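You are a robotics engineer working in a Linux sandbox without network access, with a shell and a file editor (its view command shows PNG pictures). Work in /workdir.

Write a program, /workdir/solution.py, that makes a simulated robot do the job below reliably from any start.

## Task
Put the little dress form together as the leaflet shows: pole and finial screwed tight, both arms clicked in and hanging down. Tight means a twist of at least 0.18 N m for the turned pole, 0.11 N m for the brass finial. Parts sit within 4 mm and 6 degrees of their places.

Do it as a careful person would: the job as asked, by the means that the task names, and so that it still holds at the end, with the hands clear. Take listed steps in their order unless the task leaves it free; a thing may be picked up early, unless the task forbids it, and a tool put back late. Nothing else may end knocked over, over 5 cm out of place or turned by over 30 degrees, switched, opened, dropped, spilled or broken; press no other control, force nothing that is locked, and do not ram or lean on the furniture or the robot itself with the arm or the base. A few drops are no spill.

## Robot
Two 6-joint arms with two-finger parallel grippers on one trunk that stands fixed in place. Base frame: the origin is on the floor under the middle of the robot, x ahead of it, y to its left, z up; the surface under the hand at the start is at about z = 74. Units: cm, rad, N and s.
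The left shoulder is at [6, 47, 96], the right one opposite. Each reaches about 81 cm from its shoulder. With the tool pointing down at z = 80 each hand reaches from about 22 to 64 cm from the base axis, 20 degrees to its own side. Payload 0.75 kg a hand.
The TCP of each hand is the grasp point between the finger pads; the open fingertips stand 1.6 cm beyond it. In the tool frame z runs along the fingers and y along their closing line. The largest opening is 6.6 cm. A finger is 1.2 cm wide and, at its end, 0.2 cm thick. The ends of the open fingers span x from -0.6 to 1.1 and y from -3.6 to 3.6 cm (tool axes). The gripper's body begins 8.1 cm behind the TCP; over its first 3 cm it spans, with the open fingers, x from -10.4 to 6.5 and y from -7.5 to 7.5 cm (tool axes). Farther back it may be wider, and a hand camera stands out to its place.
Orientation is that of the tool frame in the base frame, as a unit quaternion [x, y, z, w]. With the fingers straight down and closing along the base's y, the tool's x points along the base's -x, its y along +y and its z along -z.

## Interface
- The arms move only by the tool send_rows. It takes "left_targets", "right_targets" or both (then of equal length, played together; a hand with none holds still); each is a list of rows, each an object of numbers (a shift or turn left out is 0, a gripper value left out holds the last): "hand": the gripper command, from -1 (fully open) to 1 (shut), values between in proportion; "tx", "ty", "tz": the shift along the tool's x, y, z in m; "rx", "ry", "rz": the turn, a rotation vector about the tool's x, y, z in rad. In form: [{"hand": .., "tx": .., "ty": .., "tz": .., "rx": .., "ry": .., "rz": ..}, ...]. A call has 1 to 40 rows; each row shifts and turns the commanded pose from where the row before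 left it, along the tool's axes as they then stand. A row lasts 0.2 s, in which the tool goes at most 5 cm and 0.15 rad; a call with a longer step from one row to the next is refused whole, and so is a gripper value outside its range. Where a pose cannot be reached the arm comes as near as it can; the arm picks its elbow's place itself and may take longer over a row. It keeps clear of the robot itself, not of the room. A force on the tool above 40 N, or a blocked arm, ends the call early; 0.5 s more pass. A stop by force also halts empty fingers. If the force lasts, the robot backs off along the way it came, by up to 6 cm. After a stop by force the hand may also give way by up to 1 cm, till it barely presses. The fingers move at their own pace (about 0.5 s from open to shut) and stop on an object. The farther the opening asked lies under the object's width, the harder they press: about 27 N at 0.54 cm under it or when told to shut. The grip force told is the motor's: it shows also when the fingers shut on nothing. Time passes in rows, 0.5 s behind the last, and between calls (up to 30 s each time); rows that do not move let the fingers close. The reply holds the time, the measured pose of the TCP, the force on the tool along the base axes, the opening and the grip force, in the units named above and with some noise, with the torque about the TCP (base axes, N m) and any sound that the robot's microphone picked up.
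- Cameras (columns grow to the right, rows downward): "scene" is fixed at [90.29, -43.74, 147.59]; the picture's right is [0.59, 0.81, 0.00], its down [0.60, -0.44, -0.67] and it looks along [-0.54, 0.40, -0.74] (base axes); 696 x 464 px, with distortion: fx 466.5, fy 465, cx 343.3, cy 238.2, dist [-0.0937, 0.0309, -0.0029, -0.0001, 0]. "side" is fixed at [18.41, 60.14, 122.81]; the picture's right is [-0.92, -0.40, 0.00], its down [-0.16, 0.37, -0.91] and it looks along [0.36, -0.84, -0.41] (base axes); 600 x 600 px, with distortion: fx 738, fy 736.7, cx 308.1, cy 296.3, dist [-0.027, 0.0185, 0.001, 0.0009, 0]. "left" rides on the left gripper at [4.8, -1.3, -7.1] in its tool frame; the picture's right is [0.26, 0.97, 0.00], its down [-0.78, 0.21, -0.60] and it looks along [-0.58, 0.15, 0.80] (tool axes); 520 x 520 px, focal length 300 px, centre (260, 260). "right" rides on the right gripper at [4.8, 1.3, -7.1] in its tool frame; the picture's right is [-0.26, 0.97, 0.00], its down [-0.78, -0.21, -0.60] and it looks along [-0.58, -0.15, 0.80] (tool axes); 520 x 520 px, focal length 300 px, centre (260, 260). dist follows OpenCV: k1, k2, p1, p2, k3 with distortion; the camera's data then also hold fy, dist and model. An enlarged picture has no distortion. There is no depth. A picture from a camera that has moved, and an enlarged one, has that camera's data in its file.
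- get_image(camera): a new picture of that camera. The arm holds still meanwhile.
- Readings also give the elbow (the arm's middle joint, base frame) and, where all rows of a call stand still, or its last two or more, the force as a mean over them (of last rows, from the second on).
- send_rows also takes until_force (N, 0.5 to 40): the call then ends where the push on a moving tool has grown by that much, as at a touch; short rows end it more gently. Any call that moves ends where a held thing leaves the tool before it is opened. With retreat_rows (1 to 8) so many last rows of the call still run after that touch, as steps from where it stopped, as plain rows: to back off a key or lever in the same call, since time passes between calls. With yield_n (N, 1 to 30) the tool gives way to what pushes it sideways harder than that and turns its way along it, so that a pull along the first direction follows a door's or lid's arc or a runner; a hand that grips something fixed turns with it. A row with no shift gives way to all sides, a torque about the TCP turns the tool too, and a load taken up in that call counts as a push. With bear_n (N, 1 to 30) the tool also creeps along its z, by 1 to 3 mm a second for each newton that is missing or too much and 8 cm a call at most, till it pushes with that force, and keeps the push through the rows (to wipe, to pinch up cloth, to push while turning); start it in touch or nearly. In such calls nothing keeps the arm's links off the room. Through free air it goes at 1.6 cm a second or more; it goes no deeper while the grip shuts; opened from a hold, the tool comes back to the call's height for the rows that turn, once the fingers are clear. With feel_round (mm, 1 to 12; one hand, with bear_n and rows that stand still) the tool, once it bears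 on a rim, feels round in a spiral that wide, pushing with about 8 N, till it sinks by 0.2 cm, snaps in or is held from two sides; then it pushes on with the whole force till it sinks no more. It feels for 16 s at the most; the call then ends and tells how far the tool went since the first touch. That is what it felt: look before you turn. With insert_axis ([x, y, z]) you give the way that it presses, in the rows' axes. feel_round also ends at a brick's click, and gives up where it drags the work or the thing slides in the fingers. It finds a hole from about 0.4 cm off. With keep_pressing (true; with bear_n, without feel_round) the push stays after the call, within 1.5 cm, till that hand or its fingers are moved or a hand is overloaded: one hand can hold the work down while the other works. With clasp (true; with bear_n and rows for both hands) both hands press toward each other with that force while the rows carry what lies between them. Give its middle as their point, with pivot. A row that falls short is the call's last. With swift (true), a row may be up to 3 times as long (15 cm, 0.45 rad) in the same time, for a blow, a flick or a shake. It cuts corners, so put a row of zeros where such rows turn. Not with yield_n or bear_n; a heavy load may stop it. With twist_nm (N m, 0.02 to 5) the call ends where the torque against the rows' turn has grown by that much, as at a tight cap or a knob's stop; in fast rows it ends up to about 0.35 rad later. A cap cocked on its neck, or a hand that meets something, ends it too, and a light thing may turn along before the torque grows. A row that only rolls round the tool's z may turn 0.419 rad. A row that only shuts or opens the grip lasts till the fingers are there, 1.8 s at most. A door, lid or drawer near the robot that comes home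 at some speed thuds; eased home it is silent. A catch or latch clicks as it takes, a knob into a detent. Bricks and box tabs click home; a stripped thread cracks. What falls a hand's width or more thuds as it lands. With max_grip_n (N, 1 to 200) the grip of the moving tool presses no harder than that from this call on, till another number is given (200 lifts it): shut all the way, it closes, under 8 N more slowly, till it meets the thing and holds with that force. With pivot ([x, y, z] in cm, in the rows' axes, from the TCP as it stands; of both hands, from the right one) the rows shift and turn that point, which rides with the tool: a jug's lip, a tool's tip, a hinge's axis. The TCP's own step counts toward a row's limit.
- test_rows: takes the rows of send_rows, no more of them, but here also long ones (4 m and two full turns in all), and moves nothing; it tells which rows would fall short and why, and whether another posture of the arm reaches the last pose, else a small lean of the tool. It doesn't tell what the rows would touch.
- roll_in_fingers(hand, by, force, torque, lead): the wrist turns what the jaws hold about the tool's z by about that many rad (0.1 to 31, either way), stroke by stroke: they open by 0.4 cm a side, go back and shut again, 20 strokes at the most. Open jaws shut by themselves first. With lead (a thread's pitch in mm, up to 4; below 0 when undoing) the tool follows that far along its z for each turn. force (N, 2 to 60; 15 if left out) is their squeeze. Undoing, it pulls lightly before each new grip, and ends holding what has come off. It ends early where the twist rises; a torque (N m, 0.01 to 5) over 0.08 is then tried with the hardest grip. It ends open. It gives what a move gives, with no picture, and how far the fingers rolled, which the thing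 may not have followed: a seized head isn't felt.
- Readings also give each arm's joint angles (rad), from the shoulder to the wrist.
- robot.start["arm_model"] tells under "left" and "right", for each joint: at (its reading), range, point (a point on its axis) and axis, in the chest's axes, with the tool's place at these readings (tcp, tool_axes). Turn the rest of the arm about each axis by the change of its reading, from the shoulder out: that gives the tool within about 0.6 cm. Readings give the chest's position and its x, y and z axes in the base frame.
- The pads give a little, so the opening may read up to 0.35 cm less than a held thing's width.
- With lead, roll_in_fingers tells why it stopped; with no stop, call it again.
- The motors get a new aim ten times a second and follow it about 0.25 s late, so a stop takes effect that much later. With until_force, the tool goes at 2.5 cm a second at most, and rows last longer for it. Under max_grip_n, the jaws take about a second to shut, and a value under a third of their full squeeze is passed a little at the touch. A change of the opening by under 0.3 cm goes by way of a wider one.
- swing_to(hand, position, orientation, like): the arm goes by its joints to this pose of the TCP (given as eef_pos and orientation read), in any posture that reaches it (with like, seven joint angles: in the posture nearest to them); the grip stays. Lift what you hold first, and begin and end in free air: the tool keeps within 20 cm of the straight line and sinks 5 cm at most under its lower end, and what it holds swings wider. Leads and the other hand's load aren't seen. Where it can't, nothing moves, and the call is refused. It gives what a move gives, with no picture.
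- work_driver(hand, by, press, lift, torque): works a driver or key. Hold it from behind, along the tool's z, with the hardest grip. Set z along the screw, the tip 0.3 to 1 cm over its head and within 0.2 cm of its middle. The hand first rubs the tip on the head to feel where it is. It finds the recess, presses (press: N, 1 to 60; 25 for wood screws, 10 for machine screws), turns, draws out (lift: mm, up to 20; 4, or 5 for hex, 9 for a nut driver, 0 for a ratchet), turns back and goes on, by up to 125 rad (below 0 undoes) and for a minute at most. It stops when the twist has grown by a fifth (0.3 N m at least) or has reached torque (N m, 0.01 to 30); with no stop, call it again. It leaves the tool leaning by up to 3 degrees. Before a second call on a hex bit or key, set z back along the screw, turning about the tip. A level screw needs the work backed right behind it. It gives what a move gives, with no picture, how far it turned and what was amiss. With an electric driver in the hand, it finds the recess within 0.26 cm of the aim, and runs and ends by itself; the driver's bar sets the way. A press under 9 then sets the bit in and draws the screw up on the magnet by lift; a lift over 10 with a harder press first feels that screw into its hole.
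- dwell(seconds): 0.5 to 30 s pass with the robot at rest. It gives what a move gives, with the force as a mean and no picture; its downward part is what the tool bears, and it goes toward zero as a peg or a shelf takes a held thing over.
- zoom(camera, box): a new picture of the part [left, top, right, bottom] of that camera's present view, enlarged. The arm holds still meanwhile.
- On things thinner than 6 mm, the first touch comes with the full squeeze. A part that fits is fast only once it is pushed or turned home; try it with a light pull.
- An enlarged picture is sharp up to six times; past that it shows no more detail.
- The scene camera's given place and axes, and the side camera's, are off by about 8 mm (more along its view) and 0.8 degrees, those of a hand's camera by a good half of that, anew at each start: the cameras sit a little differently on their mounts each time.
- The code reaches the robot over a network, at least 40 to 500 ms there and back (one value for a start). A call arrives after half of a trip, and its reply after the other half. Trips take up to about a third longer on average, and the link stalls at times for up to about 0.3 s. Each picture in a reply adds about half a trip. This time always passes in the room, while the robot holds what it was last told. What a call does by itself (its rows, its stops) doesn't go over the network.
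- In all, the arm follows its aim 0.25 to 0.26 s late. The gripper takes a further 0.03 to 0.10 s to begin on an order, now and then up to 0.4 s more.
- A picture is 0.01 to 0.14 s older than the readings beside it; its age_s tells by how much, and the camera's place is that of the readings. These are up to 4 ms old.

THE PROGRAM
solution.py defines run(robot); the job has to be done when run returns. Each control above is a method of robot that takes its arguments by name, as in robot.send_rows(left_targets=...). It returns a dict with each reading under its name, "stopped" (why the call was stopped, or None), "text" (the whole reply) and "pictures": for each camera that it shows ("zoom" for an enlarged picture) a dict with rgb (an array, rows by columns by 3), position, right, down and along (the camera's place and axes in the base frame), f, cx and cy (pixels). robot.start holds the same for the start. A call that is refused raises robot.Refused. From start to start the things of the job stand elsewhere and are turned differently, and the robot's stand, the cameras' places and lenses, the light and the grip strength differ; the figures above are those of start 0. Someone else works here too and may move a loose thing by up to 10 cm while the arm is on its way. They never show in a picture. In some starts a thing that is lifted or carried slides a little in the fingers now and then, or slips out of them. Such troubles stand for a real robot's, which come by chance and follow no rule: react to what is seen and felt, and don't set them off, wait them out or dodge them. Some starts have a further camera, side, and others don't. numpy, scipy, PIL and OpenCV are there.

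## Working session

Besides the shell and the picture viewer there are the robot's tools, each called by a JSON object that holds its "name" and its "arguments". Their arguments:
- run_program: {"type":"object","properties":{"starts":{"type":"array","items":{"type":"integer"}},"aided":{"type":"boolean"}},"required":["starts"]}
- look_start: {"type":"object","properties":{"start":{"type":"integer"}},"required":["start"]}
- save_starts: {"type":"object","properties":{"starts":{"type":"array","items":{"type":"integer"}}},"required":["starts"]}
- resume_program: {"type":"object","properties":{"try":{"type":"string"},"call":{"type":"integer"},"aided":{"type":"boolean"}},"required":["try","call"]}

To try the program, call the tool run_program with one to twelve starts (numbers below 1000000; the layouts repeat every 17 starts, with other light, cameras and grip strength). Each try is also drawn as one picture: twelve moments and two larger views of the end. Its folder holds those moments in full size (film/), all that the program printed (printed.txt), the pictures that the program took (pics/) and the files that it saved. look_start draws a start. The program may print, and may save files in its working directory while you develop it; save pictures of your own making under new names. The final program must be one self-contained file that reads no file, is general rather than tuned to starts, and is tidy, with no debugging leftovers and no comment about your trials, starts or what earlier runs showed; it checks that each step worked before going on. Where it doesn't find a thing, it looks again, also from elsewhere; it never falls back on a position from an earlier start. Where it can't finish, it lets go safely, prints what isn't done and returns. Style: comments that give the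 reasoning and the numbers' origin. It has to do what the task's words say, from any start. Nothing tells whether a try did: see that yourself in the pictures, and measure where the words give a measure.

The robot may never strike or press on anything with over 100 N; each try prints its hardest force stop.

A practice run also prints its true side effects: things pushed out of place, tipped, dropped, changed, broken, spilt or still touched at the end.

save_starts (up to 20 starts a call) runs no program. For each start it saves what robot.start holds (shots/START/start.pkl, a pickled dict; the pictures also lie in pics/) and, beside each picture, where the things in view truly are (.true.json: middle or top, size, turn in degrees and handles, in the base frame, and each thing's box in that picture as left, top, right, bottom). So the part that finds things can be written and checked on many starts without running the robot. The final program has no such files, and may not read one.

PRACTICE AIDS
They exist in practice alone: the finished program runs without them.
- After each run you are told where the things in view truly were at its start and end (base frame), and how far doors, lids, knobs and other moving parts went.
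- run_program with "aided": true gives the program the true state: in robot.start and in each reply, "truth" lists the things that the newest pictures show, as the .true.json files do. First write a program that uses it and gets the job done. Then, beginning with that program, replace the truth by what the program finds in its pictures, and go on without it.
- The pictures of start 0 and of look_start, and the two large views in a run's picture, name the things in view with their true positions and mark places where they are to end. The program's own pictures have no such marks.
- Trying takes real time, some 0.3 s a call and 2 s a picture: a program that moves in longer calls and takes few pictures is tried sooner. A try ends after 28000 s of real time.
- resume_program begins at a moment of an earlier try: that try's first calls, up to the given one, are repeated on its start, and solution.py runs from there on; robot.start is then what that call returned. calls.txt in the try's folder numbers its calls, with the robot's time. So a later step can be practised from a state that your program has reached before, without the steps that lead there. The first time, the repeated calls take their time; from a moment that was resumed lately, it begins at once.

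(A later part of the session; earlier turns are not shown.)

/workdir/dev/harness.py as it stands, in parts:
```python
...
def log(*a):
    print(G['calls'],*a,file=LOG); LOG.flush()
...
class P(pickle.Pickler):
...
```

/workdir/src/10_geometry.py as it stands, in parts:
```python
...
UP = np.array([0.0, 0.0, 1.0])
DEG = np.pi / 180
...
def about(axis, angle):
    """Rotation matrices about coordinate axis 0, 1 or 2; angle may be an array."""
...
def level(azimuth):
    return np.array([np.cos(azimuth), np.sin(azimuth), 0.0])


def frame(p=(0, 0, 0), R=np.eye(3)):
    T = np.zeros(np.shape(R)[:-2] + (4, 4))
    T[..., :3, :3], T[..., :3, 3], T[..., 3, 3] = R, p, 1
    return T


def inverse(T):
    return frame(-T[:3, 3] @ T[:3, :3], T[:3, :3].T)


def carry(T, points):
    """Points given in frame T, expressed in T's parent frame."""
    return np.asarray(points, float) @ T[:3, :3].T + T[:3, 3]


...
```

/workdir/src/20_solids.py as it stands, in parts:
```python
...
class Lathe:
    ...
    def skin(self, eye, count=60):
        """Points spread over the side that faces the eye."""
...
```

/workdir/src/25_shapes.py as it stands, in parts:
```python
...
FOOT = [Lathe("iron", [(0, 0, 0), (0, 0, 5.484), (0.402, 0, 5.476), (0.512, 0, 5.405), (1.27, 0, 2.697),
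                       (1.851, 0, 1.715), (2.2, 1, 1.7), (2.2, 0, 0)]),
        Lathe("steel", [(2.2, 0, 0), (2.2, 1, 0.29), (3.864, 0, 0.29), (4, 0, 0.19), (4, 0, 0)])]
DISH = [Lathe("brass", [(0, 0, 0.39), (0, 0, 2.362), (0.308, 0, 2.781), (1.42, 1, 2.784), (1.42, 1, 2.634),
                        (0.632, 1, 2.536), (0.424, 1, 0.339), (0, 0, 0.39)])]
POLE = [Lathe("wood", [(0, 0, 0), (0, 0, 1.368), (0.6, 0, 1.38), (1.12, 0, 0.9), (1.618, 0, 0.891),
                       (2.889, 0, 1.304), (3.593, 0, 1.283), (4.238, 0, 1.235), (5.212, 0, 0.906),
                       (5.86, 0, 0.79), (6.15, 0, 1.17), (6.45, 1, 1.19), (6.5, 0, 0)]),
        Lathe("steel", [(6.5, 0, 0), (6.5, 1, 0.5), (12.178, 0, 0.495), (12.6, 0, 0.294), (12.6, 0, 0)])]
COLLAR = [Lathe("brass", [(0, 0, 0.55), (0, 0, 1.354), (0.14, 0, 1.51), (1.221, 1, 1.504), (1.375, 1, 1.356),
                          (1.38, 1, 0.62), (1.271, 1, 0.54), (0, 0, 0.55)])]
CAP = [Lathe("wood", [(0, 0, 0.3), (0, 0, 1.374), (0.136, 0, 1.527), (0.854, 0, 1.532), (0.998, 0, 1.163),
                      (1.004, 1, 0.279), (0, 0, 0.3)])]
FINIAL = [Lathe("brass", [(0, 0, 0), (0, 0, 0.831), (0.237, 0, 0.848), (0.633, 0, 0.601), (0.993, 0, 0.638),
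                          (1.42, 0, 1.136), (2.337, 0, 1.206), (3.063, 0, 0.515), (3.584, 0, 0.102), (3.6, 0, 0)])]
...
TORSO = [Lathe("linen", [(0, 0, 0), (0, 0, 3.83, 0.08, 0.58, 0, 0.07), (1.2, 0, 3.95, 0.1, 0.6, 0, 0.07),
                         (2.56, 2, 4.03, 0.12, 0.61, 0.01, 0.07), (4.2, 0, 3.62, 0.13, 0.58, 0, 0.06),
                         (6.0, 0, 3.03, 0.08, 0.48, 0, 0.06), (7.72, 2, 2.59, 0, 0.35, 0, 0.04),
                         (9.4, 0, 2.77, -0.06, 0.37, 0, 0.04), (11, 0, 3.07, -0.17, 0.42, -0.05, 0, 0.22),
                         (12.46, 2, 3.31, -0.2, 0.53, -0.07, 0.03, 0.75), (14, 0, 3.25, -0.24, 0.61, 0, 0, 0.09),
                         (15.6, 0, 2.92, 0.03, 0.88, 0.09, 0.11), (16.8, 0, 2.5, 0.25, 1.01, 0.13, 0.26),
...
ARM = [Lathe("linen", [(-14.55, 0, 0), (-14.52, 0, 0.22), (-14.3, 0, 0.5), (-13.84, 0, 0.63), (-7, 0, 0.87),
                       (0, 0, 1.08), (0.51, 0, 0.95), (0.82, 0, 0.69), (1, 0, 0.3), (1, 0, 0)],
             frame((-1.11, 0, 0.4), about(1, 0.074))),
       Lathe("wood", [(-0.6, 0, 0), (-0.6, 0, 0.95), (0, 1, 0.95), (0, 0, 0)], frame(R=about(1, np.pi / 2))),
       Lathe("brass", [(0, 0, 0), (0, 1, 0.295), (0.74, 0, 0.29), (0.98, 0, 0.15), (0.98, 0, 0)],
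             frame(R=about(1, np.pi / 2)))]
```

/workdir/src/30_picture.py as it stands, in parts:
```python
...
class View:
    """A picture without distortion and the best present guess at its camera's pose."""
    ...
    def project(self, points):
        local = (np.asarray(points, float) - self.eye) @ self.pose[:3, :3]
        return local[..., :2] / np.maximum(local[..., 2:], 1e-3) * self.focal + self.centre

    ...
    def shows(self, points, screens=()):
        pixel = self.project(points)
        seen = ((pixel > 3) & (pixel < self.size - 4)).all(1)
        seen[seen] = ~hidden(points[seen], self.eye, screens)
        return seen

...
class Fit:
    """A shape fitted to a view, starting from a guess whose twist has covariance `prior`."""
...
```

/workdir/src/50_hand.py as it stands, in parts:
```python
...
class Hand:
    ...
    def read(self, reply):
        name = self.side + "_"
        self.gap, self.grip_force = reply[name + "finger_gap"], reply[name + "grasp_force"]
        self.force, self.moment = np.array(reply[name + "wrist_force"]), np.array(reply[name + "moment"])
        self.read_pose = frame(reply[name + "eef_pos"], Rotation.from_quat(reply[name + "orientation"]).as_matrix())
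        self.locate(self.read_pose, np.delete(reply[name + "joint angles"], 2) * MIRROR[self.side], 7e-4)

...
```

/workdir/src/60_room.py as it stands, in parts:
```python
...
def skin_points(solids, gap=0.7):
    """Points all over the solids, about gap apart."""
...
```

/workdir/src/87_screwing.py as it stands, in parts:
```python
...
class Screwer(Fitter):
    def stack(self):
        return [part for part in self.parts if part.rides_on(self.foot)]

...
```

```bash
cd /workdir && cat src/85_fitting.py src/87_screwing.py src/89_hanging.py dev/harness.py dev/h2.py
```

```text
# ---------------------------------------------------------------------------------------------
# Fitting: bringing a held part onto its stud or into its hole
# ---------------------------------------------------------------------------------------------
# seat: the part's final pose in the base's frame; out: the way off it, in the same frame;
# entry: how far out the tip meets the mouth; mouth: where they meet, in the base's frame.
Mate = namedtuple("Mate", "base seat out entry mouth")


def stacked(base, seat, top):
    return Mate(base, frame(UP * seat), UP, top - seat, UP * top)


class Fitter(Handler):
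    def offer(self, hand, mate, out):
        """The tool's pose that holds its part `out` cm off the seat; a round part keeps its turn."""
        part, seat = hand.held, mate.base.pose @ shifted(mate.seat, mate.out * out)
        if part not in self.arms:
            seat = frame(seat[:3, 3], turn_between(part.pose[:3, 2], seat[:3, 2]) @ part.pose[:3, :3])
        return self.tool_for(hand, seat)

    def standing_out(self, part, mate):
        """How far the part is off its seat: along the way in, and aside."""
        off = (inverse(mate.base.pose) @ part.pose)[:3, 3] - mate.seat[:3, 3]
        return off @ mate.out, np.linalg.norm(np.cross(off, mate.out))

    def watch(self, hand, mate):
        """Bring the other hand's camera up, looking along the line on which the fingers close:
        a held part can swivel about that line."""
        observer, mouth = self.room.other(hand), carry(mate.base.pose, mate.mouth)
        side = hand.pose[:3, 1] * np.sign(hand.pose[:3, 1] @ (observer.shoulder - mouth))
        return self.sight.aim(observer, mouth + np.outer([-0.5, 0, 0.5], UP), 20,
                              from_about(heading(side), 20 * DEG), but=[mate.base, hand.held])

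    def look_at_mate(self, camera, part, mate):
        mouth = carry(mate.base.pose, mate.mouth)
        points = np.vstack([carry(part.pose, part.hull.corners),
                            mouth + (2.5 + 0.3 * part.size) * np.vstack([np.eye(3), -np.eye(3)])])
        part_seen, base_seen = self.sight.look(camera, part, mate.base, points=points)
        return part_seen and base_seen is not False

    def insert(self, hand, mate):
        """Peck: come down lightly, and if the part lands beside the mouth, lift it and look again.
        Pressing on would swivel it in the fingers."""
        part, camera = hand.held, self.room.other(hand).camera
        for _ in range(6):
            hand.glide(self.offer(hand, mate, mate.entry + 1.6))
            hand.feed(self.offer(hand, mate, mate.entry + 1.2), gain=0.8)
            if not self.look_at_mate(camera, part, mate):
                raise Trouble(f"the {part.name} is not seen over the {mate.base.name}")
            for out in (0.9, 0.65, 0.4):
                hand.feed(self.offer(hand, mate, mate.entry + out))
            if not hand.push(self.offer(hand, mate, mate.entry - 0.8), 3.5, 0.25, 0.3):
                return
            self.look_at_mate(camera, part, mate)
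            if self.standing_out(part, mate)[0] < mate.entry - 0.35:
                return
        raise Trouble(f"the {part.name} does not go onto the {mate.base.name}")

    def mount(self, part, mate, move):
        hand = move.hand
        self.take(part, move)
        self.sight.look(hand.camera, part)
        self.go(hand, move.leaving)
        self.sight.look(hand.camera, part, mate.base)
        self.watch(hand, mate)
        if mate.base is self.torso:
            self.belief.loosen(self.torso.slot, [0.1] * 3 + [0.003] * 3)
        self.insert(hand, mate)
        camera = self.room.other(hand).camera
        for force in (4.5, 7, 9):
            hand.push(self.offer(hand, mate, -1.0), force, 0.4)
            self.look_at_mate(camera, part, mate)
            out = self.standing_out(part, mate)[0]
            if out < 0.5:
                break
        seat = mate.base.pose @ shifted(mate.seat, mate.out * out)
        seat[:3, :3] = turn_between(part.pose[:3, 2], seat[:3, 2]) @ part.pose[:3, :3]
        hand.relax()
        self.let_go(hand, mate.base, seat, [0.04, 0.04, 0.2, 0.01, 0.01, 0.05])
        self.look_at_mate(camera, part, mate)
# ---------------------------------------------------------------------------------------------
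# Screwing: long strokes of the last joint, with the fingers straight down the part's axis
# ---------------------------------------------------------------------------------------------
ROLLS = np.linspace(-2.9, 2.9, 30)


class Screwer(Fitter):
    def stack(self):
        return [part for part in self.parts if part.rides_on(self.foot)]

    def over(self, part, R):
        """The tool on the part's axis at its holding height, turned about like R."""
        height, _, beyond = HOLDS[part.name]
        return frame(carry(part.pose, UP * (height + beyond)), turn_between(R[:, 2], -UP) @ R)

    def straddle(self, hand, part):
        """Lower the open fingers round a part that stands on the stack."""
        tool = self.over(part, tool_axes(heading(part.centre - hand.shoulder)))
        rise = carry(part.pose, part.points)[:, 2].max() + TIP + 0.8 - tool[2, 3]
        postures = hand.postures(tool)[:1] + hand.postures(shifted(tool, UP * rise), 0.02)[:1]
        if len(postures) < 2:
            raise Trouble(f"the {hand.side} arm does not reach over the {part.name}")
        self.go(hand, [np.r_[postures[0][:5], roll] for roll in ROLLS[::3]] + postures, HOLDS[part.name][1] + 1.6)
        if not self.sight.look(hand.camera, part, part.parent)[0]:
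            raise Trouble(f"the {part.name} is not seen on its stud")
        hand.settle(shifted(self.over(part, hand.pose[:3, :3]), UP * rise), 0.3, 1)
        hand.glide(self.over(part, hand.pose[:3, :3]))

    def sweep(self, hand):
        """The widest range through which the last joint can turn in this posture."""
        postures = np.c_[np.tile(hand.joints[:5], (len(ROLLS), 1)), ROLLS]
        free = (self.room.clearance(hand, postures, None, [], self.stack()) > 0.7) & (roomy(postures) > 0.3)
        runs = [ROLLS[list(run)] for ok, run in itertools.groupby(range(len(ROLLS)), free.__getitem__) if ok]
        run = max(runs, key=len, default=[])
        if len(run) < 6:
            raise Trouble(f"the {hand.side} hand has no room to turn")
        return run[0], run[-1]

    def regrip(self, hand, part, roll, squeeze):
        """Open a little, turn the empty fingers to `roll`, centre them and grip again."""
        hand.grip(HOLDS[part.name][1] + 1.0)
        hand.roll(roll - hand.joints[5])
        self.belief.loosen(self.foot.slot, [0.15, 0.15, 0, 0, 0, 0])
        self.belief.loosen(part.slot, [0, 0, 0.08, 0, 0, 0])
        self.sight.look(hand.camera, part, part.parent)
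        hand.settle(self.over(part, hand.pose[:3, :3]), 0.12, 2)
        hand.grip(0, squeeze)

    def screw(self, hand, part, tight, squeeze):
        low, high = self.sweep(hand)
        turned = 0.0
        while turned < 60:
            self.regrip(hand, part, low, squeeze)
            hand.feed(shifted(hand.pose, -UP * 0.15), UP, 0)
            stopped = hand.roll(high - 0.25 - hand.joints[5], twist_nm=0.6 * tight)
            turned += hand.joints[5] - low
            if stopped:
                twists = []
                for _ in range(8):
                    hand.roll(0.025)
                    twists.append(hand.moment[2])
                if np.mean(twists[-3:]) > 1.25 * tight + 0.05:
                    break
        hand.grip(HOLDS[part.name][1] + 1.6)
        return turned

    def steady(self, hand):
        """Hold the torso's neck from the side, under the cap, so that it cannot turn on its rod."""
        neck, options = carry(self.torso.pose, UP * 18.95), []
        for pitch, swing in itertools.product((90, 100), range(-45, 46, 15)):
            R = tool_axes(heading(neck - hand.shoulder) + swing * DEG, pitch * DEG)
            tool = frame(neck - R[:, 2] * 1.1, R)
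            rated = self.rate(hand, [tool @ frame((0, 0, -back)) for back in (0, 3, 7)], 4.8, [], self.stack())
            if rated:
                options.append((rated[0], Grasp(inverse(self.torso.pose) @ tool, 2.7, 0), rated[1]))
        if not options:
            raise Trouble(f"the {hand.side} arm does not reach the torso's neck")
        self.close_on(hand, self.torso, *min(options, key=lambda option: option[0])[1:])
# ---------------------------------------------------------------------------------------------
# Hanging the padded arms: one hand pushes the peg, the other backs the form at its finial
# ---------------------------------------------------------------------------------------------
PEG = 0.98


class Hanger(Screwer):
    def socket(self, side):
        mouth = SOCKET * [side, 1, 1]
        return Mate(self.torso, frame(mouth, about(2, np.pi * (side > 0))), np.array([side, 0, 0.0]), PEG, mouth)

    def present(self, holder, mate, goal):
        """Turn the torso on its rod, by the tight finial, till the seat is turned like goal.
        The holder keeps its grip, with its camera where it sees that shoulder from above."""
        low, high = self.sweep(holder)
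        for _ in range(5):
            turning = -turn_of(goal[:3, :3] @ (self.torso.pose @ mate.seat)[:3, :3].T)[2]
            facing = turn_of(turn_between(holder.pose[:3, 0] * [1, 1, 0], -goal[:3, 0]))[2]
            aside = -1 if holder is self.left else 1
            views = holder.joints[5] - facing + aside * np.pi / 3 + np.array([-2, 0, 2]) * np.pi
            view = min(views, key=lambda roll: abs(roll - np.clip(roll, low, high)))
            view = np.clip(view, low, high)
            start = np.clip(view - turning, low, high)
            if abs(turning) < 4 * DEG and abs(holder.joints[5] - view) < 0.3 and holder.grip_force > 5:
                return
            self.regrip(holder, self.finial, start, 18)
            turned = np.clip(start + turning, low, high) - holder.joints[5]
            holder.roll(turned)
            self.torso.local = self.torso.local @ frame(R=about(2, -turned))
            self.belief.loosen(self.torso.slot, [0, 0, 0, 0, 0, 0.04])
            self.sight.look(holder.camera, self.torso)
        raise Trouble("the torso does not turn on its rod")
import pickle,base64,zlib,time,traceback,sys
np.set_printoptions(precision=3,suppress=True,linewidth=200)
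LOG=open('log.txt','w')
def log(*a):
    print(G['calls'],*a,file=LOG); LOG.flush()
G=dict(calls=0,t=0,truth={},reply=None,n=0,pics=True)
class Spy:
    def __init__(s,robot): s._r=robot; s.start=robot.start; s.Refused=robot.Refused
    def __getattr__(s,name):
        if name.startswith('_'): raise AttributeError(name)
        f=getattr(s._r,name)
        def call(**k):
            r=f(**k); G['calls']+=1; G['t']=r.get('t',G['t']); G['reply']=r
            if r.get('pictures') and r.get('truth'): G['truth']=r['truth']
            odd=[l for l in r['text'].split('\n') if l.strip() and not l.startswith(('left_','right_','chest','truth','t:','left joints allow','right joints allow','stops so far'))]
            odd=[l for l in odd if not (name in('zoom','get_image','swing_to','dwell') and not r.get('stopped') and G.get('quiet',1))]
            if odd: log('TEXT',name,' | '.join(odd)[:400],[(k,r[k]) for k in r if not k.startswith(('left','right','chest','truth','text','pictures')) and k not in('t','stopped')])
            return r
        return call
    def __getstate__(s): return {}
def overlay(view,room,name,note=''):
    im=view.rgb.copy();view.pose=view.camera.pose
    for p in room.parts:
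        if p.known and (p.centre-view.eye)@view.pose[:3,2]>2:
            e=Edges(view,p.solids,p.pose,room.screens(view.camera,[p]))
            if len(e.points):
                u=np.round(e.pixels(view,p.pose)[0]).astype(int); im[u[:,1],u[:,0]]=(0,255,0)
    cv2.putText(im,name+' '+note,(4,14),0,0.45,(255,255,0),1)
    cv2.imwrite(name+'.jpg',im[:,:,::-1],[1,92])
_fit,_all=Sight.fit,Sight.measure_all
def fit(s,view,part):
    f=_fit(s,view,part)
    if f.count>=20: view.notes=getattr(view,'notes',[])+['%s %.2f/%.0f/%.1f'%(part.name.split()[-1],f.support,f.surprise,f.share)+(' d'+str(f.twist[:3].round(2)) if np.abs(f.twist[:3]).max()>.08 else '')]
    return f
def measure_all(s,view,first=()):
    r=_all(s,view,first);G['n']+=1;name='v%03d_%s'%(G['calls'],view.camera.name)
    log(name,'f%.0f'%view.focal,', '.join(getattr(view,'notes',[])))
    if G['pics']: overlay(view,s.room,name)
    return r
Sight.fit,Sight.measure_all=fit,measure_all
_send=Hand.send
def send(s,rows,**k):
    r=_send(s,rows,**k)
    n=sys._getframe(1).f_code.co_name
    if G.get('verbose',1): log(' '+s.side[0],n+('' if n=='feed' else str(len(rows))),'%.2f %.2f %.2f'%tuple(s.pose[:3,3]),'F %.0f %.0f %.1f'%tuple(s.force),*(['Mz',s.moment[2]] if n=='roll' else []),*(['gap',s.gap,s.grip_force] if n=='grip' else []),*(['q',s.joints.round(2)] if len(rows)>9 else []))
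    return r
Hand.send=send
def true_of(part):
    c=[t for t in G['truth'] if t['name']==part.name]
    return min(c,key=lambda t:np.linalg.norm(part.centre-t['centre'])) if c else None
def compare(job,*parts):
    for p in parts or job.parts:
        t=true_of(p)
        if t and p.known: log('  ',p.name,'est',p.centre.round(2),'est-true',(p.centre-t['centre']).round(2),'tilt est %.1f true'%(angle_between(p.pose[:3,2],UP)/DEG),t['tilt'],'yaw',t['yaw'])
class P(pickle.Pickler):
    def persistent_id(s,o):
        if isinstance(o,Spy): return 'robot'
        if isinstance(o,View): return 'lens'
        if isinstance(o,list):
            for n in 'FOOT DISH POLE COLLAR TORSO CAP FINIAL ARM'.split():
                if o is globals()[n]: return n
def snapshot(job):
    d=dict(cov=job.belief.covariance,hands=[{k:getattr(h,k) for k in('mount','command','way')}|dict(err=h.linkage.errors,joints=h.joints,held=job.parts.index(h.held) if h.held else None) for h in job.hands],
      nodes=[(n.local,job.belief.nodes.index(n.parent) if n.parent is not None else None,getattr(n,'known',None)) if isinstance(n,Body) else None for n in job.belief.nodes],
      lens={c.name:(c.lens.focal,c.lens.centre,c.lens.size) for c in job.belief.nodes if isinstance(c,Camera)},extra=getattr(job,'extra',{}),calls=G['calls'],clutter=job.room.clutter)
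    return d
def checkpoint(job,name):
    job.robot.dwell(seconds=0.5)
    pickle.dump(snapshot(job),open('ck_%s.pkl'%name,'wb'));log('CHECKPOINT',name,G['calls'])
def restore(cls,robot,d):
    pics={}
    for n,(f,c,size) in d['lens'].items():
        pics[n]=dict(rgb=np.zeros((size[1],size[0],3),np.uint8),position=[0,0,0],right=[1,0,0],down=[0,1,0],along=[0,0,1],f=f,cx=c[0]+.5,cy=c[1]+.5)
    robot.start=dict(robot.start,pictures=pics)
    job=cls(robot);job.belief.covariance=d['cov']
    for n,x in zip(job.belief.nodes,d['nodes']):
        if x: n.local=x[0];n.parent=None if x[1] is None else job.belief.nodes[x[1]];n.known=x[2]
    for h,x in zip(job.hands,d['hands']):
        for k in('mount','command','way'): setattr(h,k,x.get(k,np.zeros(6)))
        h.linkage.errors=x['err'];h.held=None if x['held'] is None else job.parts[x['held']]
    job.belief.covariance=d['cov'];job.extra=d['extra'];job.room.clutter=d['clutter'];G['calls']=d['calls']
    return job
def seed_from_truth(job,truth,sd=0.5):
    for t in truth:
        c=np.array(t['centre']);cand=[p for p in job.parts if p.name==t['name']]
        if not cand or any(p.known and np.linalg.norm(p.centre-c)<4 for p in cand): continue
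        p=[p for p in cand if not p.known]
        if not p: continue
        p=p[0];yaw=t['yaw']*DEG
        if p.name=='padded arm':
            x=level(yaw+np.pi/2);z=level(yaw)*np.sign(np.cos(yaw))+UP*.022;R=np.c_[x,np.cross(z,x),z]
            o=c-R@p.middle;o[2]=74.99;p.put(None,frame(o,R),[sd,sd,.03,.015,.01,.05])
        else: p.put(None,frame([c[0],c[1],74],about(2,yaw)),[sd,sd,.01,.001,.001,.05*(p is job.torso)])
        p.known=True
def run(robot):
    robot=Spy(robot)
    try: main(robot)
    except Exception: log(traceback.format_exc())
def rel(job,p,mate):
    t=[true_of(x) for x in (p,mate.base)]
    log('REL',p.name,(inverse(mate.base.pose)@p.pose)[:3,3].round(2),'tilt %.1f'%(angle_between(p.pose[:3,2],UP)/DEG),'err',*['%s t%s y%s'%((x.centre-y['centre']).round(2),y['tilt'],y['yaw']) for x,y in zip((p,mate.base),t) if y])
_lam=Fitter.look_at_mate
def lam(job,c,p,m):
    r=_lam(job,c,p,m);rel(job,p,m);return r
Fitter.look_at_mate=lam
PITCHES=np.arange(-40,41,10)*DEG
PITCHES=np.arange(-90,91,10)*DEG
def mates(job):
    return {job.dish:stacked(job.foot,2.2,4),job.pole:stacked(job.foot,2.6,4),job.collar:stacked(job.pole,6.5,12.6),job.torso:stacked(job.pole,7.88,12.6),job.cap:stacked(job.torso,20,21.9),job.finial:stacked(job.torso,21,21.9)}
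def mount(job,p,hands=None,pitches=PITCHES):
    mate=mates(job)[p];t0=time.process_time()
    m=job.choose(p,list(job.grasps(p,pitches)),[(0,mate.base.pose@mate.seat@frame(R=about(2,a))) for a in YAWS],mate.out*(mate.entry+2),hands or job.hands,True)
    log('MOUNT',p.name,'cpu',time.process_time()-t0,m.cost,m.hand.side,'pitch',m.grasp.cost/1.5/DEG,m.taking[0],m.leaving[0])
    job.mount(p,mate,m)
def relay(job,p,xy,hands=None):
    m=job.choose(p,list(job.grasps(p,PITCHES)),[(0,frame([*xy,74],about(2,a))) for a in YAWS],(0,0,3),hands or job.hands)
    log('RELAY',p.name,m.cost,m.hand.side,m.taking[0],m.leaving[0])
    job.take(p,m);job.sight.look(m.hand.camera,p);log(job.put_down(p,m));compare(job,p)
```

```bash
cd /workdir && for f in dev/e1.py dev/e2.py dev/e3.py dev/e4.py dev/e5.py dev/off.py dev/lib.py dev/build.py dev/sheet.py; do echo "#### $f"; cat $f; done
```

```text
#### dev/e1.py
def main(robot):
    job=Handler(robot);S=job.sight;seed_from_truth(job,robot.start['truth'],.05)
    log([p.name for p in job.parts if not p.known])
    job.room.leaflet_x=lambda y:62.
    for h in job.hands:
        q=job.room.raised(h,h.joints,max(108-h.pose[2,3],1));h.travel([q])
    for h in job.hands: S.look(h.camera)
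    for c in S.fixed: S.look(c,job.foot,job.dish,job.collar)
    for h in job.hands:
        o=job.room.other(h)
        park=o.postures(frame(o.shoulder+[26,0,0]+[0,-np.sign(o.shoulder[1])*10,14],tool_axes(-np.sign(o.shoulder[1])*.37,.3)))[0]
        job.room.go(o,park)
        tgt=np.array([42,np.sign(h.shoulder[1])*3,75.]);back=heading(h.shoulder-tgt)
        for az,el,roll,d in((0,65,1.3,26),(.7,40,0,24),(-.7,40,0,24),(0,65,-1.3,24),(0,25,0,28)):
            t0=time.process_time();ok=S.aim(h,tgt,d,from_about(back+az,el*DEG),(roll,));log('aim',ok,h.joints,'cpu %.1f'%(time.process_time()-t0))
            S.look(h.camera)
            log('doubt tcp-foot %.3f'%S.doubt(job.foot,h.linkage))
        compare(job);log(h.linkage.errors,h.camera.local[:3,3]-h.mount[:3,3])
    checkpoint(job,'cal')
#### dev/e2.py
def main(robot):
    job=restore(Handler,robot,CK);h=job.right
    T=frame([40,-5,92],tool_axes(.8,0));job.room.go(h,h.postures(T)[0])
    R=[]
    def rec(r,tag): R.append((tag,np.delete(r['right_joint angles'],2),np.array(r['right_eef_pos']),np.array(r['right_orientation']),np.array(r['right_wrist_force']),r['t']))
    t0=time.time()
    def go(rows,tag): rec(robot.send_rows(right_targets=rows),tag)
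    go([{}]*3,'zero')
    go([{'rz':.03},{}],'r')
    for i in range(14): go([{'rz':.0015}],'rz1.5')
    go([{'ty':.015},{},{},{},{}],'y')
    for i in range(14): go([{'ty':.0003}],'y.3')
    go([{'tx':-.015},{},{},{},{}],'x')
    for i in range(16): go([{'tx':-.0003}],'x.3')
    for i in range(8): go([{'tx':-.0013}],'x1.3')
    for i in range(8): go([{'tx':-.004}],'x4')
    log(time.time()-t0)
    pickle.dump(R,open('R.pkl','wb'))
#### dev/e3.py
def hover_and_look(job,hand,part,base,seat,entry):
    S=job.sight;obs=job.room.other(hand)
    def goal(up):
        g=base.pose@frame((0,0,seat+up));R=turn_between(part.pose[:3,2],g[:3,2])@part.pose[:3,:3]
        return job.tool_for(hand,frame(g[:3,3],R))
    lever=(inverse(hand.pose)@part.pose)[2,3]
    hand.settle(goal(entry+1.0),.3,2)
    mouth=carry(base.pose,[0,0,seat+entry]);ring=mouth+np.array([[0,0,.1],[0,0,.5],[0,0,-.5]])
    pts=np.vstack([carry(part.pose,part.hull.corners),mouth+np.array([[2,2,-2],[-2,-2,-2],[2,-2,-2],[-2,2,-2]])])
    S.look(hand.camera,part,base)
    y=hand.pose[:3,1];y=y*np.sign(y@(obs.shoulder-mouth))
    log('aim',S.aim(obs,ring,20,from_about(heading(y),20*DEG),but=[base,part]))
    for up in (.3,None):
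        S.look(obs.camera,part,base,points=pts)
        H=part.sensitivity(mouth)-base.sensitivity(mouth)
        log('rel',(inverse(base.pose)@part.pose)[:3,3].round(2),'sd',np.sqrt(np.diag(job.belief.spread(H))).round(3),'inhand',part.local[:3,3].round(2),part.local[:3,2].round(3));compare(job,part,base)
        if up: log('settle',hand.settle(goal(entry+up),.06,4,lever))
    return goal
def main(robot):
    job=restore(Handler,robot,CK);S=job.sight;job.room.leaflet_x=lambda y:62.
    W=np.array([38,13,74.])
    t0=time.process_time()
    m=job.choose(job.foot,list(job.grasps(job.foot,np.arange(-40,41,10)*DEG)),[(0,frame(W,about(2,a))) for a in YAWS],(0,0,3),job.hands)
    log('cpu',time.process_time()-t0,m.cost,m.hand.side,m.taking[0],m.leaving[0])
    job.take(job.foot,m);S.look(m.hand.camera,job.foot);compare(job,job.foot)
    log(job.put_down(job.foot,m));compare(job,job.foot)
    checkpoint(job,'foot')
    p=job.dish;seat=2.2
    m=job.choose(p,list(job.grasps(p,np.arange(-40,41,10)*DEG)),[(0,job.foot.pose@frame((0,0,seat),about(2,a))) for a in YAWS],(0,0,4),job.hands,[job.foot])
    log(m.cost,m.hand.side,m.taking[0],m.leaving[0]);h=m.hand
    job.take(p,m);S.look(h.camera,p);compare(job,p)
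    job.go(h,m.leaving)
    goal=hover_and_look(job,h,p,job.foot,seat,1.8)
    checkpoint(job,'dishhover')
    log('push',h.push(goal(-1),.5));S.look(job.room.other(h).camera,p,job.foot);compare(job,p,job.foot)
    log('rel',(inverse(job.foot.pose)@p.pose)[:3,3].round(2))
    job.let_go(h,job.foot,job.foot.pose@frame((0,0,seat)),[.1,.1,.1,.02,.02,0])
    S.look(job.room.other(h).camera,p,job.foot);compare(job,p,job.foot);log('rel',p.local[:3,3].round(2))
    checkpoint(job,'dish')
#### dev/e4.py
def rel(job,p,mate):
    log('REL',p.name,(inverse(mate.base.pose)@p.pose)[:3,3].round(2),'inhand',p.local[:3,3].round(2),p.local[:3,2].round(3));compare(job,p,mate.base)
_lam=Fitter.look_at_mate
def lam(job,c,p,m):
    r=_lam(job,c,p,m);rel(job,p,m);return r
Fitter.look_at_mate=lam
PITCHES=np.arange(-40,41,10)*DEG
def main(robot):
    job=restore(Fitter,robot,CK);S=job.sight;job.room.leaflet_x=lambda y:62.
    h=job.left;p=job.dish;o=job.right
    mate=stacked(job.foot,2.2,4.0)
    job.insert(h,mate,0.4)
    log(h.push(job.offer(h,mate,-.6),.4,.35));job.look_at_mate(o.camera,p,mate)
    job.let_go(h,job.foot,job.foot.pose@mate.seat,[.1,.1,.1,.02,.02,0]);job.look_at_mate(o.camera,p,mate)
    p=job.pole
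    m=job.choose(p,list(job.grasps(p,PITCHES)),[(0,frame([36,26,74],about(2,a))) for a in YAWS],(0,0,3),job.hands)
    log(m.cost,m.hand.side,m.taking[0],m.leaving[0])
    job.take(p,m);S.look(m.hand.camera,p);compare(job,p)
    log(job.put_down(p,m));compare(job,p)
    mate=stacked(job.foot,2.62,4.0)
    m=job.choose(p,list(job.grasps(p,[0])),[(0,job.foot.pose@mate.seat@frame(R=about(2,a))) for a in YAWS],(0,0,4),[h],[job.foot,job.dish])
    log(m.cost,m.hand.side,m.taking[0],m.leaving[0])
    job.take(p,m);S.look(m.hand.camera,p);compare(job,p)
    job.go(h,m.leaving);S.look(h.camera,p,job.foot);log(job.watch(h,mate));job.look_at_mate(o.camera,p,mate)
    checkpoint(job,'polehover')
    job.insert(h,mate,0.2)
    log(h.push(job.offer(h,mate,-.6),.6,.3));job.look_at_mate(o.camera,p,mate)
    checkpoint(job,'polein')
#### dev/e5.py
def main(robot):
    job=restore(Hanger,robot,CK);S=job.sight;job.room.leaflet_x=lambda y:62.
    h=job.right;o=job.left;p=job.arms[1];mate=job.socket(1)
    log([k for k in robot.start if not k.startswith(('left','right'))])
    job.belief.loosen(p.slot,[.25,.05,.25,.08,.07,.02]);job.belief.loosen(job.torso.slot,[.1,.1,.05,.007,.007,.02]);job.belief.loosen(job.foot.slot,[.1,.1,0,0,0,0])
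    def see():
        for c in(o.camera,h.camera): S.look(c,p,job.torso,points=carry(job.torso.pose,mate.mouth)+3.5*np.vstack([np.eye(3),-np.eye(3)]))
        rel(job,p,mate);log('rot',turn_of((inverse(job.torso.pose@mate.seat)@p.pose)[:3,:3])/DEG)
    see()
    for out in(1.7,1.5,1.3): h.feed(job.offer(h,mate,out))
    see()
    axis=-job.torso.pose[:3,0]
    for out in(1.15,.95,.75,.5,.25,0):
        h.feed(job.offer(h,mate,out),axis,.3);log('out',job.standing_out(p,mate),'F',h.force@axis)
    see()
    mouth=carry(job.torso.pose,mate.mouth);base={x:x.command.copy() for x in(h,o)}
    for F in(1,2,3,4,6,8):
        rows={}
        for x,f,pt in((h,F*axis,mouth),(o,-.77*F*axis,o.pose[:3,3])):
            c=base[x]+x.lean(f,pt);rows[x.side+'_targets']=x.rows([c])+[{}];x.command=c
        r=robot.send_rows(**rows)
        for x in(h,o): x.read(r)
        log(F,'r',h.pose[:3,3].round(2),'F %.1f'%(h.force@axis),'l',o.pose[:3,3].round(2),'F %.1f'%(o.force@axis),'gap',h.gap,[(k,r[k]) for k in r if 'sound' in k])
        if F in(4,8,12,16) or 'click' in r['text']:
            job.belief.loosen(job.torso.slot,[.1,.1,.05,.01,.01,.02]);job.belief.loosen(p.slot,[.1,.1,.1,.03,.03,.03]);see()
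        if 'click' in r['text']: log(r['text'][-300:]);break
    for k in(.6,.3,0):
        rows={}
        for x,f,pt in((h,k*F*axis,mouth),(o,-.77*k*F*axis,o.pose[:3,3])):
            c=base[x]+x.lean(f,pt);rows[x.side+'_targets']=x.rows([c])+[{}];x.command=c
        r=robot.send_rows(**rows)
        for x in(h,o): x.read(r)
    for F in(-1,-2,-3,-4,-5,-6,-8,-10):
        rows={}
        for x,f,pt in((h,(F-4)*axis,mouth),(o,-.77*F*axis,o.pose[:3,3])):
            c=base[x]+x.lean(f,pt);rows[x.side+'_targets']=x.rows([c])+[{}];x.command=c
        r=robot.send_rows(**rows)
        for x in(h,o): x.read(r)
        log(F,'r',h.pose[:3,3].round(2),'F %.1f'%(h.force@axis),'l',o.pose[:3,3].round(2),'F %.1f'%(o.force@axis),job.standing_out(p,mate))
        if job.standing_out(p,mate)[0]>.6: break
#### dev/off.py
exec(open('/workdir/dev/lib.py').read())
import os
os.makedirs('/tmp/off',exist_ok=True);os.chdir('/tmp/off')
exec(open('/workdir/dev/harness.py').read())
exec(open('/workdir/dev/h2.py').read())
def log(*a): print(*a)
class Fake:
    Refused=KeyError
def offline(path,cls=None):
    d=pickle.load(open('/workdir/'+path,'rb'));r=Fake();r.start=pickle.load(open('/workdir/shots/0/start.pkl','rb'))
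    job=restore(cls or Fitter,r,d)
    for h,x in zip(job.hands,d['hands']): h.linkage.joints=x['joints']
    job.room.leaflet_x=lambda y:62.
    return job
#### dev/lib.py
import sys,pickle,time,glob,json
sys.path.insert(0,'/workdir/dev')
from sheet import sheet
for _f in sorted(glob.glob('/workdir/src/*.py')): exec(compile(open(_f).read(),_f,'exec'))
np.set_printoptions(precision=3,suppress=True,linewidth=200)
def draw(v,items,scale=1,screens=()):
    im=cv2.resize(v.rgb,None,fx=scale,fy=scale,interpolation=cv2.INTER_CUBIC)
    for k,(pose,solids) in enumerate(items):
        e=Edges(v,solids,pose,[o for j,o in enumerate(items) if j!=k]+list(screens))
        for u,kind in zip(e.pixels(v,pose)[0],e.kind):
            x,y=np.round((u+0.5)*scale-0.5).astype(int); c=[(0,255,0),(0,255,255),(255,0,255)][int(kind)]
            im[y:y+min(scale,2),x:x+min(scale,2)]=c
    return im
#### dev/build.py
import glob,sys,base64,zlib
def source(extra=()):
    out=[]
    for f in sorted(glob.glob('/workdir/src/*.py'))+list(extra):
        if f.endswith('.pkl'): out.append('CK=pickle.loads(zlib.decompress(base64.b64decode(%r)))'%base64.b64encode(zlib.compress(open(f,'rb').read())))
        else: out.append(open(f).read().strip('\n'))
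    return '\n\n\n'.join(out)+'\n'
if __name__=='__main__':
    open('/workdir/solution.py','w').write(source(sys.argv[1:]))
#### dev/sheet.py
import sys,pickle,numpy as np
from PIL import Image,ImageDraw
def sheet(ims,path,cols=3,size=None,tags=None):
    ims=[Image.fromarray(i) if isinstance(i,np.ndarray) else i for i in ims]
    if size: ims=[i.resize((size,int(size*i.height/i.width)),Image.LANCZOS) for i in ims]
    w=max(i.width for i in ims);h=max(i.height for i in ims)
    W=Image.new('RGB',(w*cols,h*((len(ims)+cols-1)//cols)))
    for j,im in enumerate(ims):
        W.paste(im,((j%cols)*w,(j//cols)*h))
        if tags: ImageDraw.Draw(W).text(((j%cols)*w+4,(j//cols)*h+4),str(tags[j]),fill=(255,0,255))
    W.save(path)
```

View /workdir/start0/pics/000_scene.png

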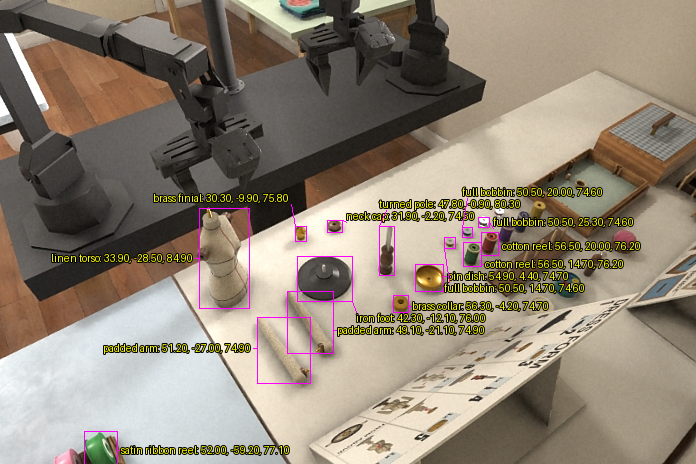

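```bash
cd /workdir && cat > /tmp/lay.py <<'E'
import json,glob,numpy as np,pickle
for s in range(17):
    T={}
    for f in glob.glob(f'shots/{s}/pics/*.true.json'):
        for t in json.load(open(f))['things']:
            T[(t['name'],round(t['centre'][0]),round(t['centre'][1]))]=t
    st=pickle.load(open(f'shots/{s}/start.pkl','rb'))
    print(s,list(st['pictures']),' '.join(f"{k[0].split()[-1]}({k[1]},{k[2]})" for k in sorted(T)))
E
python3 /tmp/lay.py; ls runs | tail -5; du -sh runs
```

```text
0 ['scene', 'right', 'left', 'side'] collar(56,-4) finial(30,-10) reel(56,15) reel(56,20) bobbin(50,15) bobbin(50,20) bobbin(50,25) foot(42,-12) torso(34,-28) cap(32,-2) arm(49,-21) arm(51,-27) dish(55,4) reel(52,-59) pole(48,-1)
1 ['scene', 'right', 'left', 'side'] collar(60,-18) finial(38,-29) reel(56,20) bobbin(50,20) bobbin(50,25) foot(41,10) torso(32,-19) cap(54,-1) arm(47,-13) arm(48,-24) dish(42,-4) reel(52,-54) pole(51,6)
2 ['scene', 'right', 'left', 'side'] collar(27,9) finial(54,-8) reel(56,20) reel(56,25) reel(56,30) bobbin(50,20) bobbin(50,25) bobbin(50,30) bobbin(50,36) foot(34,-2) torso(31,-16) cap(48,2) arm(47,-23) arm(50,-16) dish(47,11) pole(47,-10)
3 ['scene', 'right', 'left', 'side'] collar(39,-4) finial(62,-20) reel(56,25) reel(56,30) reel(56,35) bobbin(50,25) bobbin(50,30) bobbin(50,35) bobbin(50,41) foot(38,17) torso(29,-19) cap(52,2) arm(45,-20) arm(49,-12) dish(32,-1) pole(58,-1)
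4 ['scene', 'right', 'left', 'side'] collar(39,4) finial(56,-12) reel(56,15) reel(56,20) reel(56,25) bobbin(50,15) bobbin(50,20) bobbin(50,25) foot(44,-12) torso(31,-19) cap(45,0) arm(51,-22) arm(53,-30) dish(31,4) reel(52,-59) pole(56,-1)
5 ['scene', 'right', 'left', 'side'] collar(34,2) finial(42,14) reel(56,30) reel(56,35) reel(56,40) bobbin(50,30) bobbin(50,35) bobbin(50,40) bobbin(50,46) foot(46,3) torso(34,-9) cap(60,12) arm(49,-6) arm(54,-14) dish(30,10) pole(47,17)
6 ['scene', 'right', 'left', 'side'] collar(45,-20) finial(61,15) reel(56,30) reel(56,35) bobbin(50,30) bobbin(50,35) bobbin(50,40) foot(42,4) torso(35,-10) cap(37,14) arm(49,-6) arm(50,-12) dish(49,19) reel(52,-44) pole(55,6)
7 ['scene', 'right', 'left', 'side'] collar(30,7) finial(63,-7) reel(56,20) reel(56,25) reel(56,30) bobbin(50,20) bobbin(50,25) bobbin(50,30) foot(46,-7) torso(31,-24) cap(29,-11) arm(47,-18) arm(49,-28) dish(38,7) reel(52,-54) pole(50,7)
8 ['scene', 'right', 'left', 'side'] collar(60,-20) finial(43,12) reel(56,20) reel(56,25) reel(56,30) bobbin(50,20) bobbin(50,25) bobbin(50,30) bobbin(50,36) foot(41,0) torso(33,-24) cap(60,-14) arm(43,-13) arm(48,-24) dish(53,11) pole(55,-3)
9 ['scene', 'right', 'left', 'side'] collar(47,16) finial(65,17) reel(62,35) reel(62,40) bobbin(56,35) bobbin(56,40) bobbin(56,45) foot(48,7) torso(38,-6) cap(37,13) arm(53,-12) arm(57,-4) dish(53,25) pole(64,7)
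10 ['scene', 'right', 'left', 'side'] collar(33,-9) finial(54,0) reel(56,30) reel(56,35) reel(56,40) bobbin(50,30) bobbin(50,35) bobbin(50,40) foot(44,3) leaflet(69,2) torso(38,17) cap(29,2) arm(44,-16) arm(49,-9) dish(45,26) pole(53,15)
11 ['scene', 'right', 'left', 'side'] collar(32,2) finial(61,5) reel(56,35) reel(56,40) reel(56,45) bobbin(50,35) bobbin(50,40) bobbin(50,45) bobbin(50,51) foot(37,26) torso(30,-7) cap(35,13) arm(49,4) arm(51,-10) dish(59,26) pole(50,13)
12 ['scene', 'right', 'left', 'side'] collar(30,6) finial(52,12) reel(56,35) reel(56,40) bobbin(50,35) bobbin(50,40) bobbin(50,45) foot(41,8) torso(35,-9) cap(55,6) arm(54,-2) arm(56,-10) dish(36,24) pole(42,17)
13 ['scene', 'right', 'left', 'side'] collar(43,16) finial(46,8) reel(56,20) reel(56,25) reel(56,30) bobbin(50,20) bobbin(50,25) bobbin(50,30) bobbin(50,36) foot(40,-6) torso(32,-22) cap(51,-3) arm(49,-16) arm(52,-24) dish(31,11) pole(53,-10)
14 ['scene', 'right', 'left', 'side'] collar(28,-4) finial(60,-14) bobbin(50,30) foot(41,7) torso(31,-18) cap(29,12) arm(46,-4) arm(47,-13) dish(48,22) pole(57,9)
15 ['scene', 'right', 'left', 'side'] collar(44,11) finial(34,-14) reel(62,15) reel(62,20) reel(62,25) reel(62,31) bobbin(56,15) bobbin(56,20) bobbin(56,25) foot(47,-10) torso(38,-30) cap(32,2) arm(51,-21) arm(56,-29) dish(58,6) pole(56,-14)
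16 ['scene', 'right', 'left', 'side'] collar(45,18) finial(38,18) reel(56,25) reel(56,30) reel(56,35) bobbin(50,25) bobbin(50,30) bobbin(50,35) bobbin(50,41) foot(44,-3) torso(34,-17) cap(47,6) arm(49,-11) arm(56,-18) dish(58,8) pole(57,-3)
025_start0
026_start0
027_start0
028_start0
029_start0
389M	runs
```

```bash
cd /workdir && cat > dev/t_col.py <<'E'
exec(open('/workdir/dev/lib.py').read())
SH={'iron foot':FOOT,'pin dish':DISH,'turned pole':POLE,'brass collar':COLLAR,'linen torso':TORSO,'neck cap':CAP,'brass finial':FINIAL,'padded arm':ARM}
MID={k:(skin_points(v).min(0)+skin_points(v).max(0))/2 for k,v in SH.items()}
def true_pose(t):
    c=np.array(t['centre']);yaw=t['yaw']*DEG
    if t['name']=='padded arm':
        x=level(yaw+np.pi/2);z=level(yaw)*np.sign(np.cos(yaw))+UP*.022;R=np.c_[x,np.cross(z,x),z]
        o=c-R@MID['padded arm'];o[2]=74.99;return frame(o,R)
    return frame([c[0],c[1],74],about(2,yaw))
def truths(s):
    T={}
    for f in glob.glob(f'/workdir/shots/{s}/pics/*.true.json'):
        for t in json.load(open(f))['things']: T[(t['name'],round(t['centre'][0]),round(t['centre'][1]))]=t
    return list(T.values())
if __name__=='__main__':
  rows={}
  for s in range(34):
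    st=pickle.load(open(f'shots/{s}/start.pkl','rb'));T=truths(s)
    if s>=17: print(s,list(st['pictures']),end=' ')
    for cam in st['pictures']:
        v=View(st['pictures'][cam])
        g=np.stack(np.meshgrid(np.arange(32,58.),np.arange(-25,25.),[74.]),-1).reshape(-1,3);g=g[v.shows(g)]
        if len(g)<200: continue
        u=v.project(g).round().astype(int);c=v.tone[u[:,1],u[:,0]]**2;b=c.sum(1);c=c[b>np.percentile(b,50)];tab=np.median(c,0)
        for t in T:
            if t['name'] not in SH: continue
            sol=SH[t['name']];P=true_pose(t)
            if not v.shows(P[None,:3,3]).all(): continue
            sd=1. if cam in('scene','side') else 2
            f=Fit(v,sol,P,np.diag([sd,sd,sd,.01,.01,.01])**2,[])
            if f.support<.75 or f.share<.9: continue
            pts=carry(f.pose,sol[0].skin(carry(inverse(f.pose),v.eye)));u=v.project(pts).round().astype(int)
            ok=((u>0)&(u<v.size)).all(1);u=u[ok]
            r=np.log(v.tone[u[:,1],u[:,0]]**2/tab)
            rows.setdefault((t['name'],cam if cam in('scene','side') else 'hand'),[]).append(np.r_[np.median(np.c_[r.mean(1),r[:,0]-r[:,2],r[:,0]-r[:,1]],0),np.std(np.c_[r.mean(1),r[:,0]-r[:,2],r[:,0]-r[:,1]],0),tab.mean()])
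  print()
  for k in sorted(rows):
    a=np.array(rows[k]);print(k,len(a),'L',np.percentile(a[:,0],[5,50,95]).round(2),'RB',np.percentile(a[:,1],[5,50,95]).round(2),'RG',np.percentile(a[:,2],[5,50,95]).round(2),'sd',np.median(a[:,3:6],0).round(2),'tab',np.percentile(a[:,6],[0,100]).round())
E
time python3 dev/t_col.py
```

```text
17 ['scene', 'right', 'left', 'side'] 18 ['scene', 'right', 'left', 'side'] 19 ['scene', 'right', 'left', 'side'] 20 ['scene', 'right', 'left', 'side'] 21 ['scene', 'right', 'left', 'side'] 22 ['scene', 'right', 'left', 'side'] 23 ['scene', 'right', 'left', 'side'] 24 ['scene', 'right', 'left', 'side'] 25 ['scene', 'right', 'left', 'side'] 26 ['scene', 'right', 'left', 'side'] 27 ['scene', 'right', 'left', 'side'] 28 ['scene', 'right', 'left', 'side'] 29 ['scene', 'right', 'left', 'side'] 30 ['scene', 'right', 'left', 'side'] 31 ['scene', 'right', 'left', 'side'] 32 ['scene', 'right', 'left', 'side'] 33 ['scene', 'right', 'left', 'side'] 
('brass collar', 'hand') 36 L [-1.08 -0.94 -0.73] RB [0.93 1.08 1.21] RG [0.22 0.25 0.27] sd [0.25 0.27 0.05] tab [139. 231.]
('brass collar', 'scene') 32 L [-0.93 -0.7  -0.19] RB [0.45 0.9  1.1 ] RG [0.04 0.21 0.26] sd [0.34 0.35 0.07] tab [151. 242.]
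('brass collar', 'side') 24 L [-0.84 -0.71 -0.49] RB [0.69 0.95 1.06] RG [0.18 0.24 0.27] sd [0.26 0.27 0.06] tab [151. 220.]
('brass finial', 'hand') 29 L [-0.94 -0.71 -0.55] RB [0.52 0.93 1.14] RG [0.16 0.23 0.26] sd [0.26 0.25 0.05] tab [139. 219.]
('brass finial', 'scene') 33 L [-0.88 -0.77 -0.64] RB [0.7  0.91 0.99] RG [0.18 0.23 0.25] sd [0.19 0.28 0.05] tab [151. 242.]
('brass finial', 'side') 30 L [-0.85 -0.72 -0.61] RB [0.7  0.95 1.04] RG [0.18 0.22 0.25] sd [0.25 0.29 0.06] tab [151. 251.]
('iron foot', 'hand') 31 L [-1.3  -1.19 -1.09] RB [-0.06 -0.04  0.02] RG [-0.01 -0.    0.01] sd [0.22 0.03 0.01] tab [139. 229.]
('iron foot', 'scene') 30 L [-1.25 -1.09 -0.96] RB [-0.05 -0.02  0.02] RG [-0.01  0.01  0.02] sd [0.24 0.03 0.01] tab [151. 242.]
('iron foot', 'side') 29 L [-1.26 -1.15 -1.09] RB [-0.04 -0.02  0.02] RG [-0.    0.01  0.02] sd [0.2  0.03 0.02] tab [151. 251.]
('linen torso', 'hand') 25 L [-0.27 -0.06  0.06] RB [0.07 0.1  0.14] RG [0.02 0.03 0.04] sd [0.14 0.03 0.01] tab [154. 238.]
('linen torso', 'scene') 27 L [-0.71 -0.52 -0.25] RB [0.12 0.16 0.22] RG [0.04 0.06 0.07] sd [0.21 0.06 0.03] tab [151. 242.]
('linen torso', 'side') 34 L [-0.55 -0.18 -0.06] RB [0.1  0.13 0.22] RG [0.03 0.04 0.07] sd [0.22 0.06 0.04] tab [151. 251.]
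('neck cap', 'hand') 31 L [-1.08 -0.97 -0.82] RB [0.4  0.49 0.7 ] RG [0.24 0.28 0.3 ] sd [0.21 0.14 0.07] tab [139. 238.]
('neck cap', 'scene') 30 L [-1.1  -0.89 -0.67] RB [0.25 0.37 0.46] RG [0.17 0.21 0.28] sd [0.28 0.14 0.08] tab [151. 242.]
('neck cap', 'side') 26 L [-1.04 -0.93 -0.74] RB [0.22 0.41 0.47] RG [0.16 0.25 0.27] sd [0.23 0.12 0.07] tab [151. 251.]
('padded arm', 'hand') 42 L [-0.45 -0.27 -0.15] RB [0.12 0.15 0.22] RG [0.04 0.04 0.06] sd [0.12 0.04 0.02] tab [125. 220.]
('padded arm', 'scene') 28 L [-0.57 -0.39 -0.27] RB [0.12 0.15 0.2 ] RG [0.04 0.05 0.06] sd [0.21 0.06 0.02] tab [157. 242.]
('padded arm', 'side') 43 L [-0.7  -0.48 -0.32] RB [0.13 0.15 0.19] RG [0.04 0.05 0.06] sd [0.27 0.09 0.03] tab [151. 251.]
('pin dish', 'hand') 30 L [-1.17 -1.04 -0.88] RB [1.14 1.26 1.34] RG [0.26 0.29 0.3 ] sd [0.24 0.34 0.06] tab [139. 231.]
('pin dish', 'scene') 29 L [-1.06 -0.88 -0.64] RB [0.89 1.07 1.27] RG [0.22 0.25 0.3 ] sd [0.4  0.37 0.09] tab [151. 242.]
('pin dish', 'side') 27 L [-1.01 -0.88 -0.79] RB [1.13 1.21 1.33] RG [0.27 0.29 0.33] sd [0.3  0.46 0.1 ] tab [151. 251.]
('turned pole', 'hand') 23 L [-1.24 -1.02 -0.92] RB [0.33 0.4  0.44] RG [0.2  0.24 0.26] sd [0.2  0.15 0.08] tab [139. 231.]
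('turned pole', 'scene') 27 L [-1.28 -1.2  -1.08] RB [0.28 0.35 0.4 ] RG [0.16 0.2  0.23] sd [0.25 0.12 0.07] tab [151. 242.]
('turned pole', 'side') 33 L [-1.34 -1.16 -1.01] RB [0.33 0.37 0.43] RG [0.2  0.22 0.24] sd [0.22 0.12 0.06] tab [151. 251.]
real	0m13.765s
user	0m13.533s
sys	0m0.346s
```

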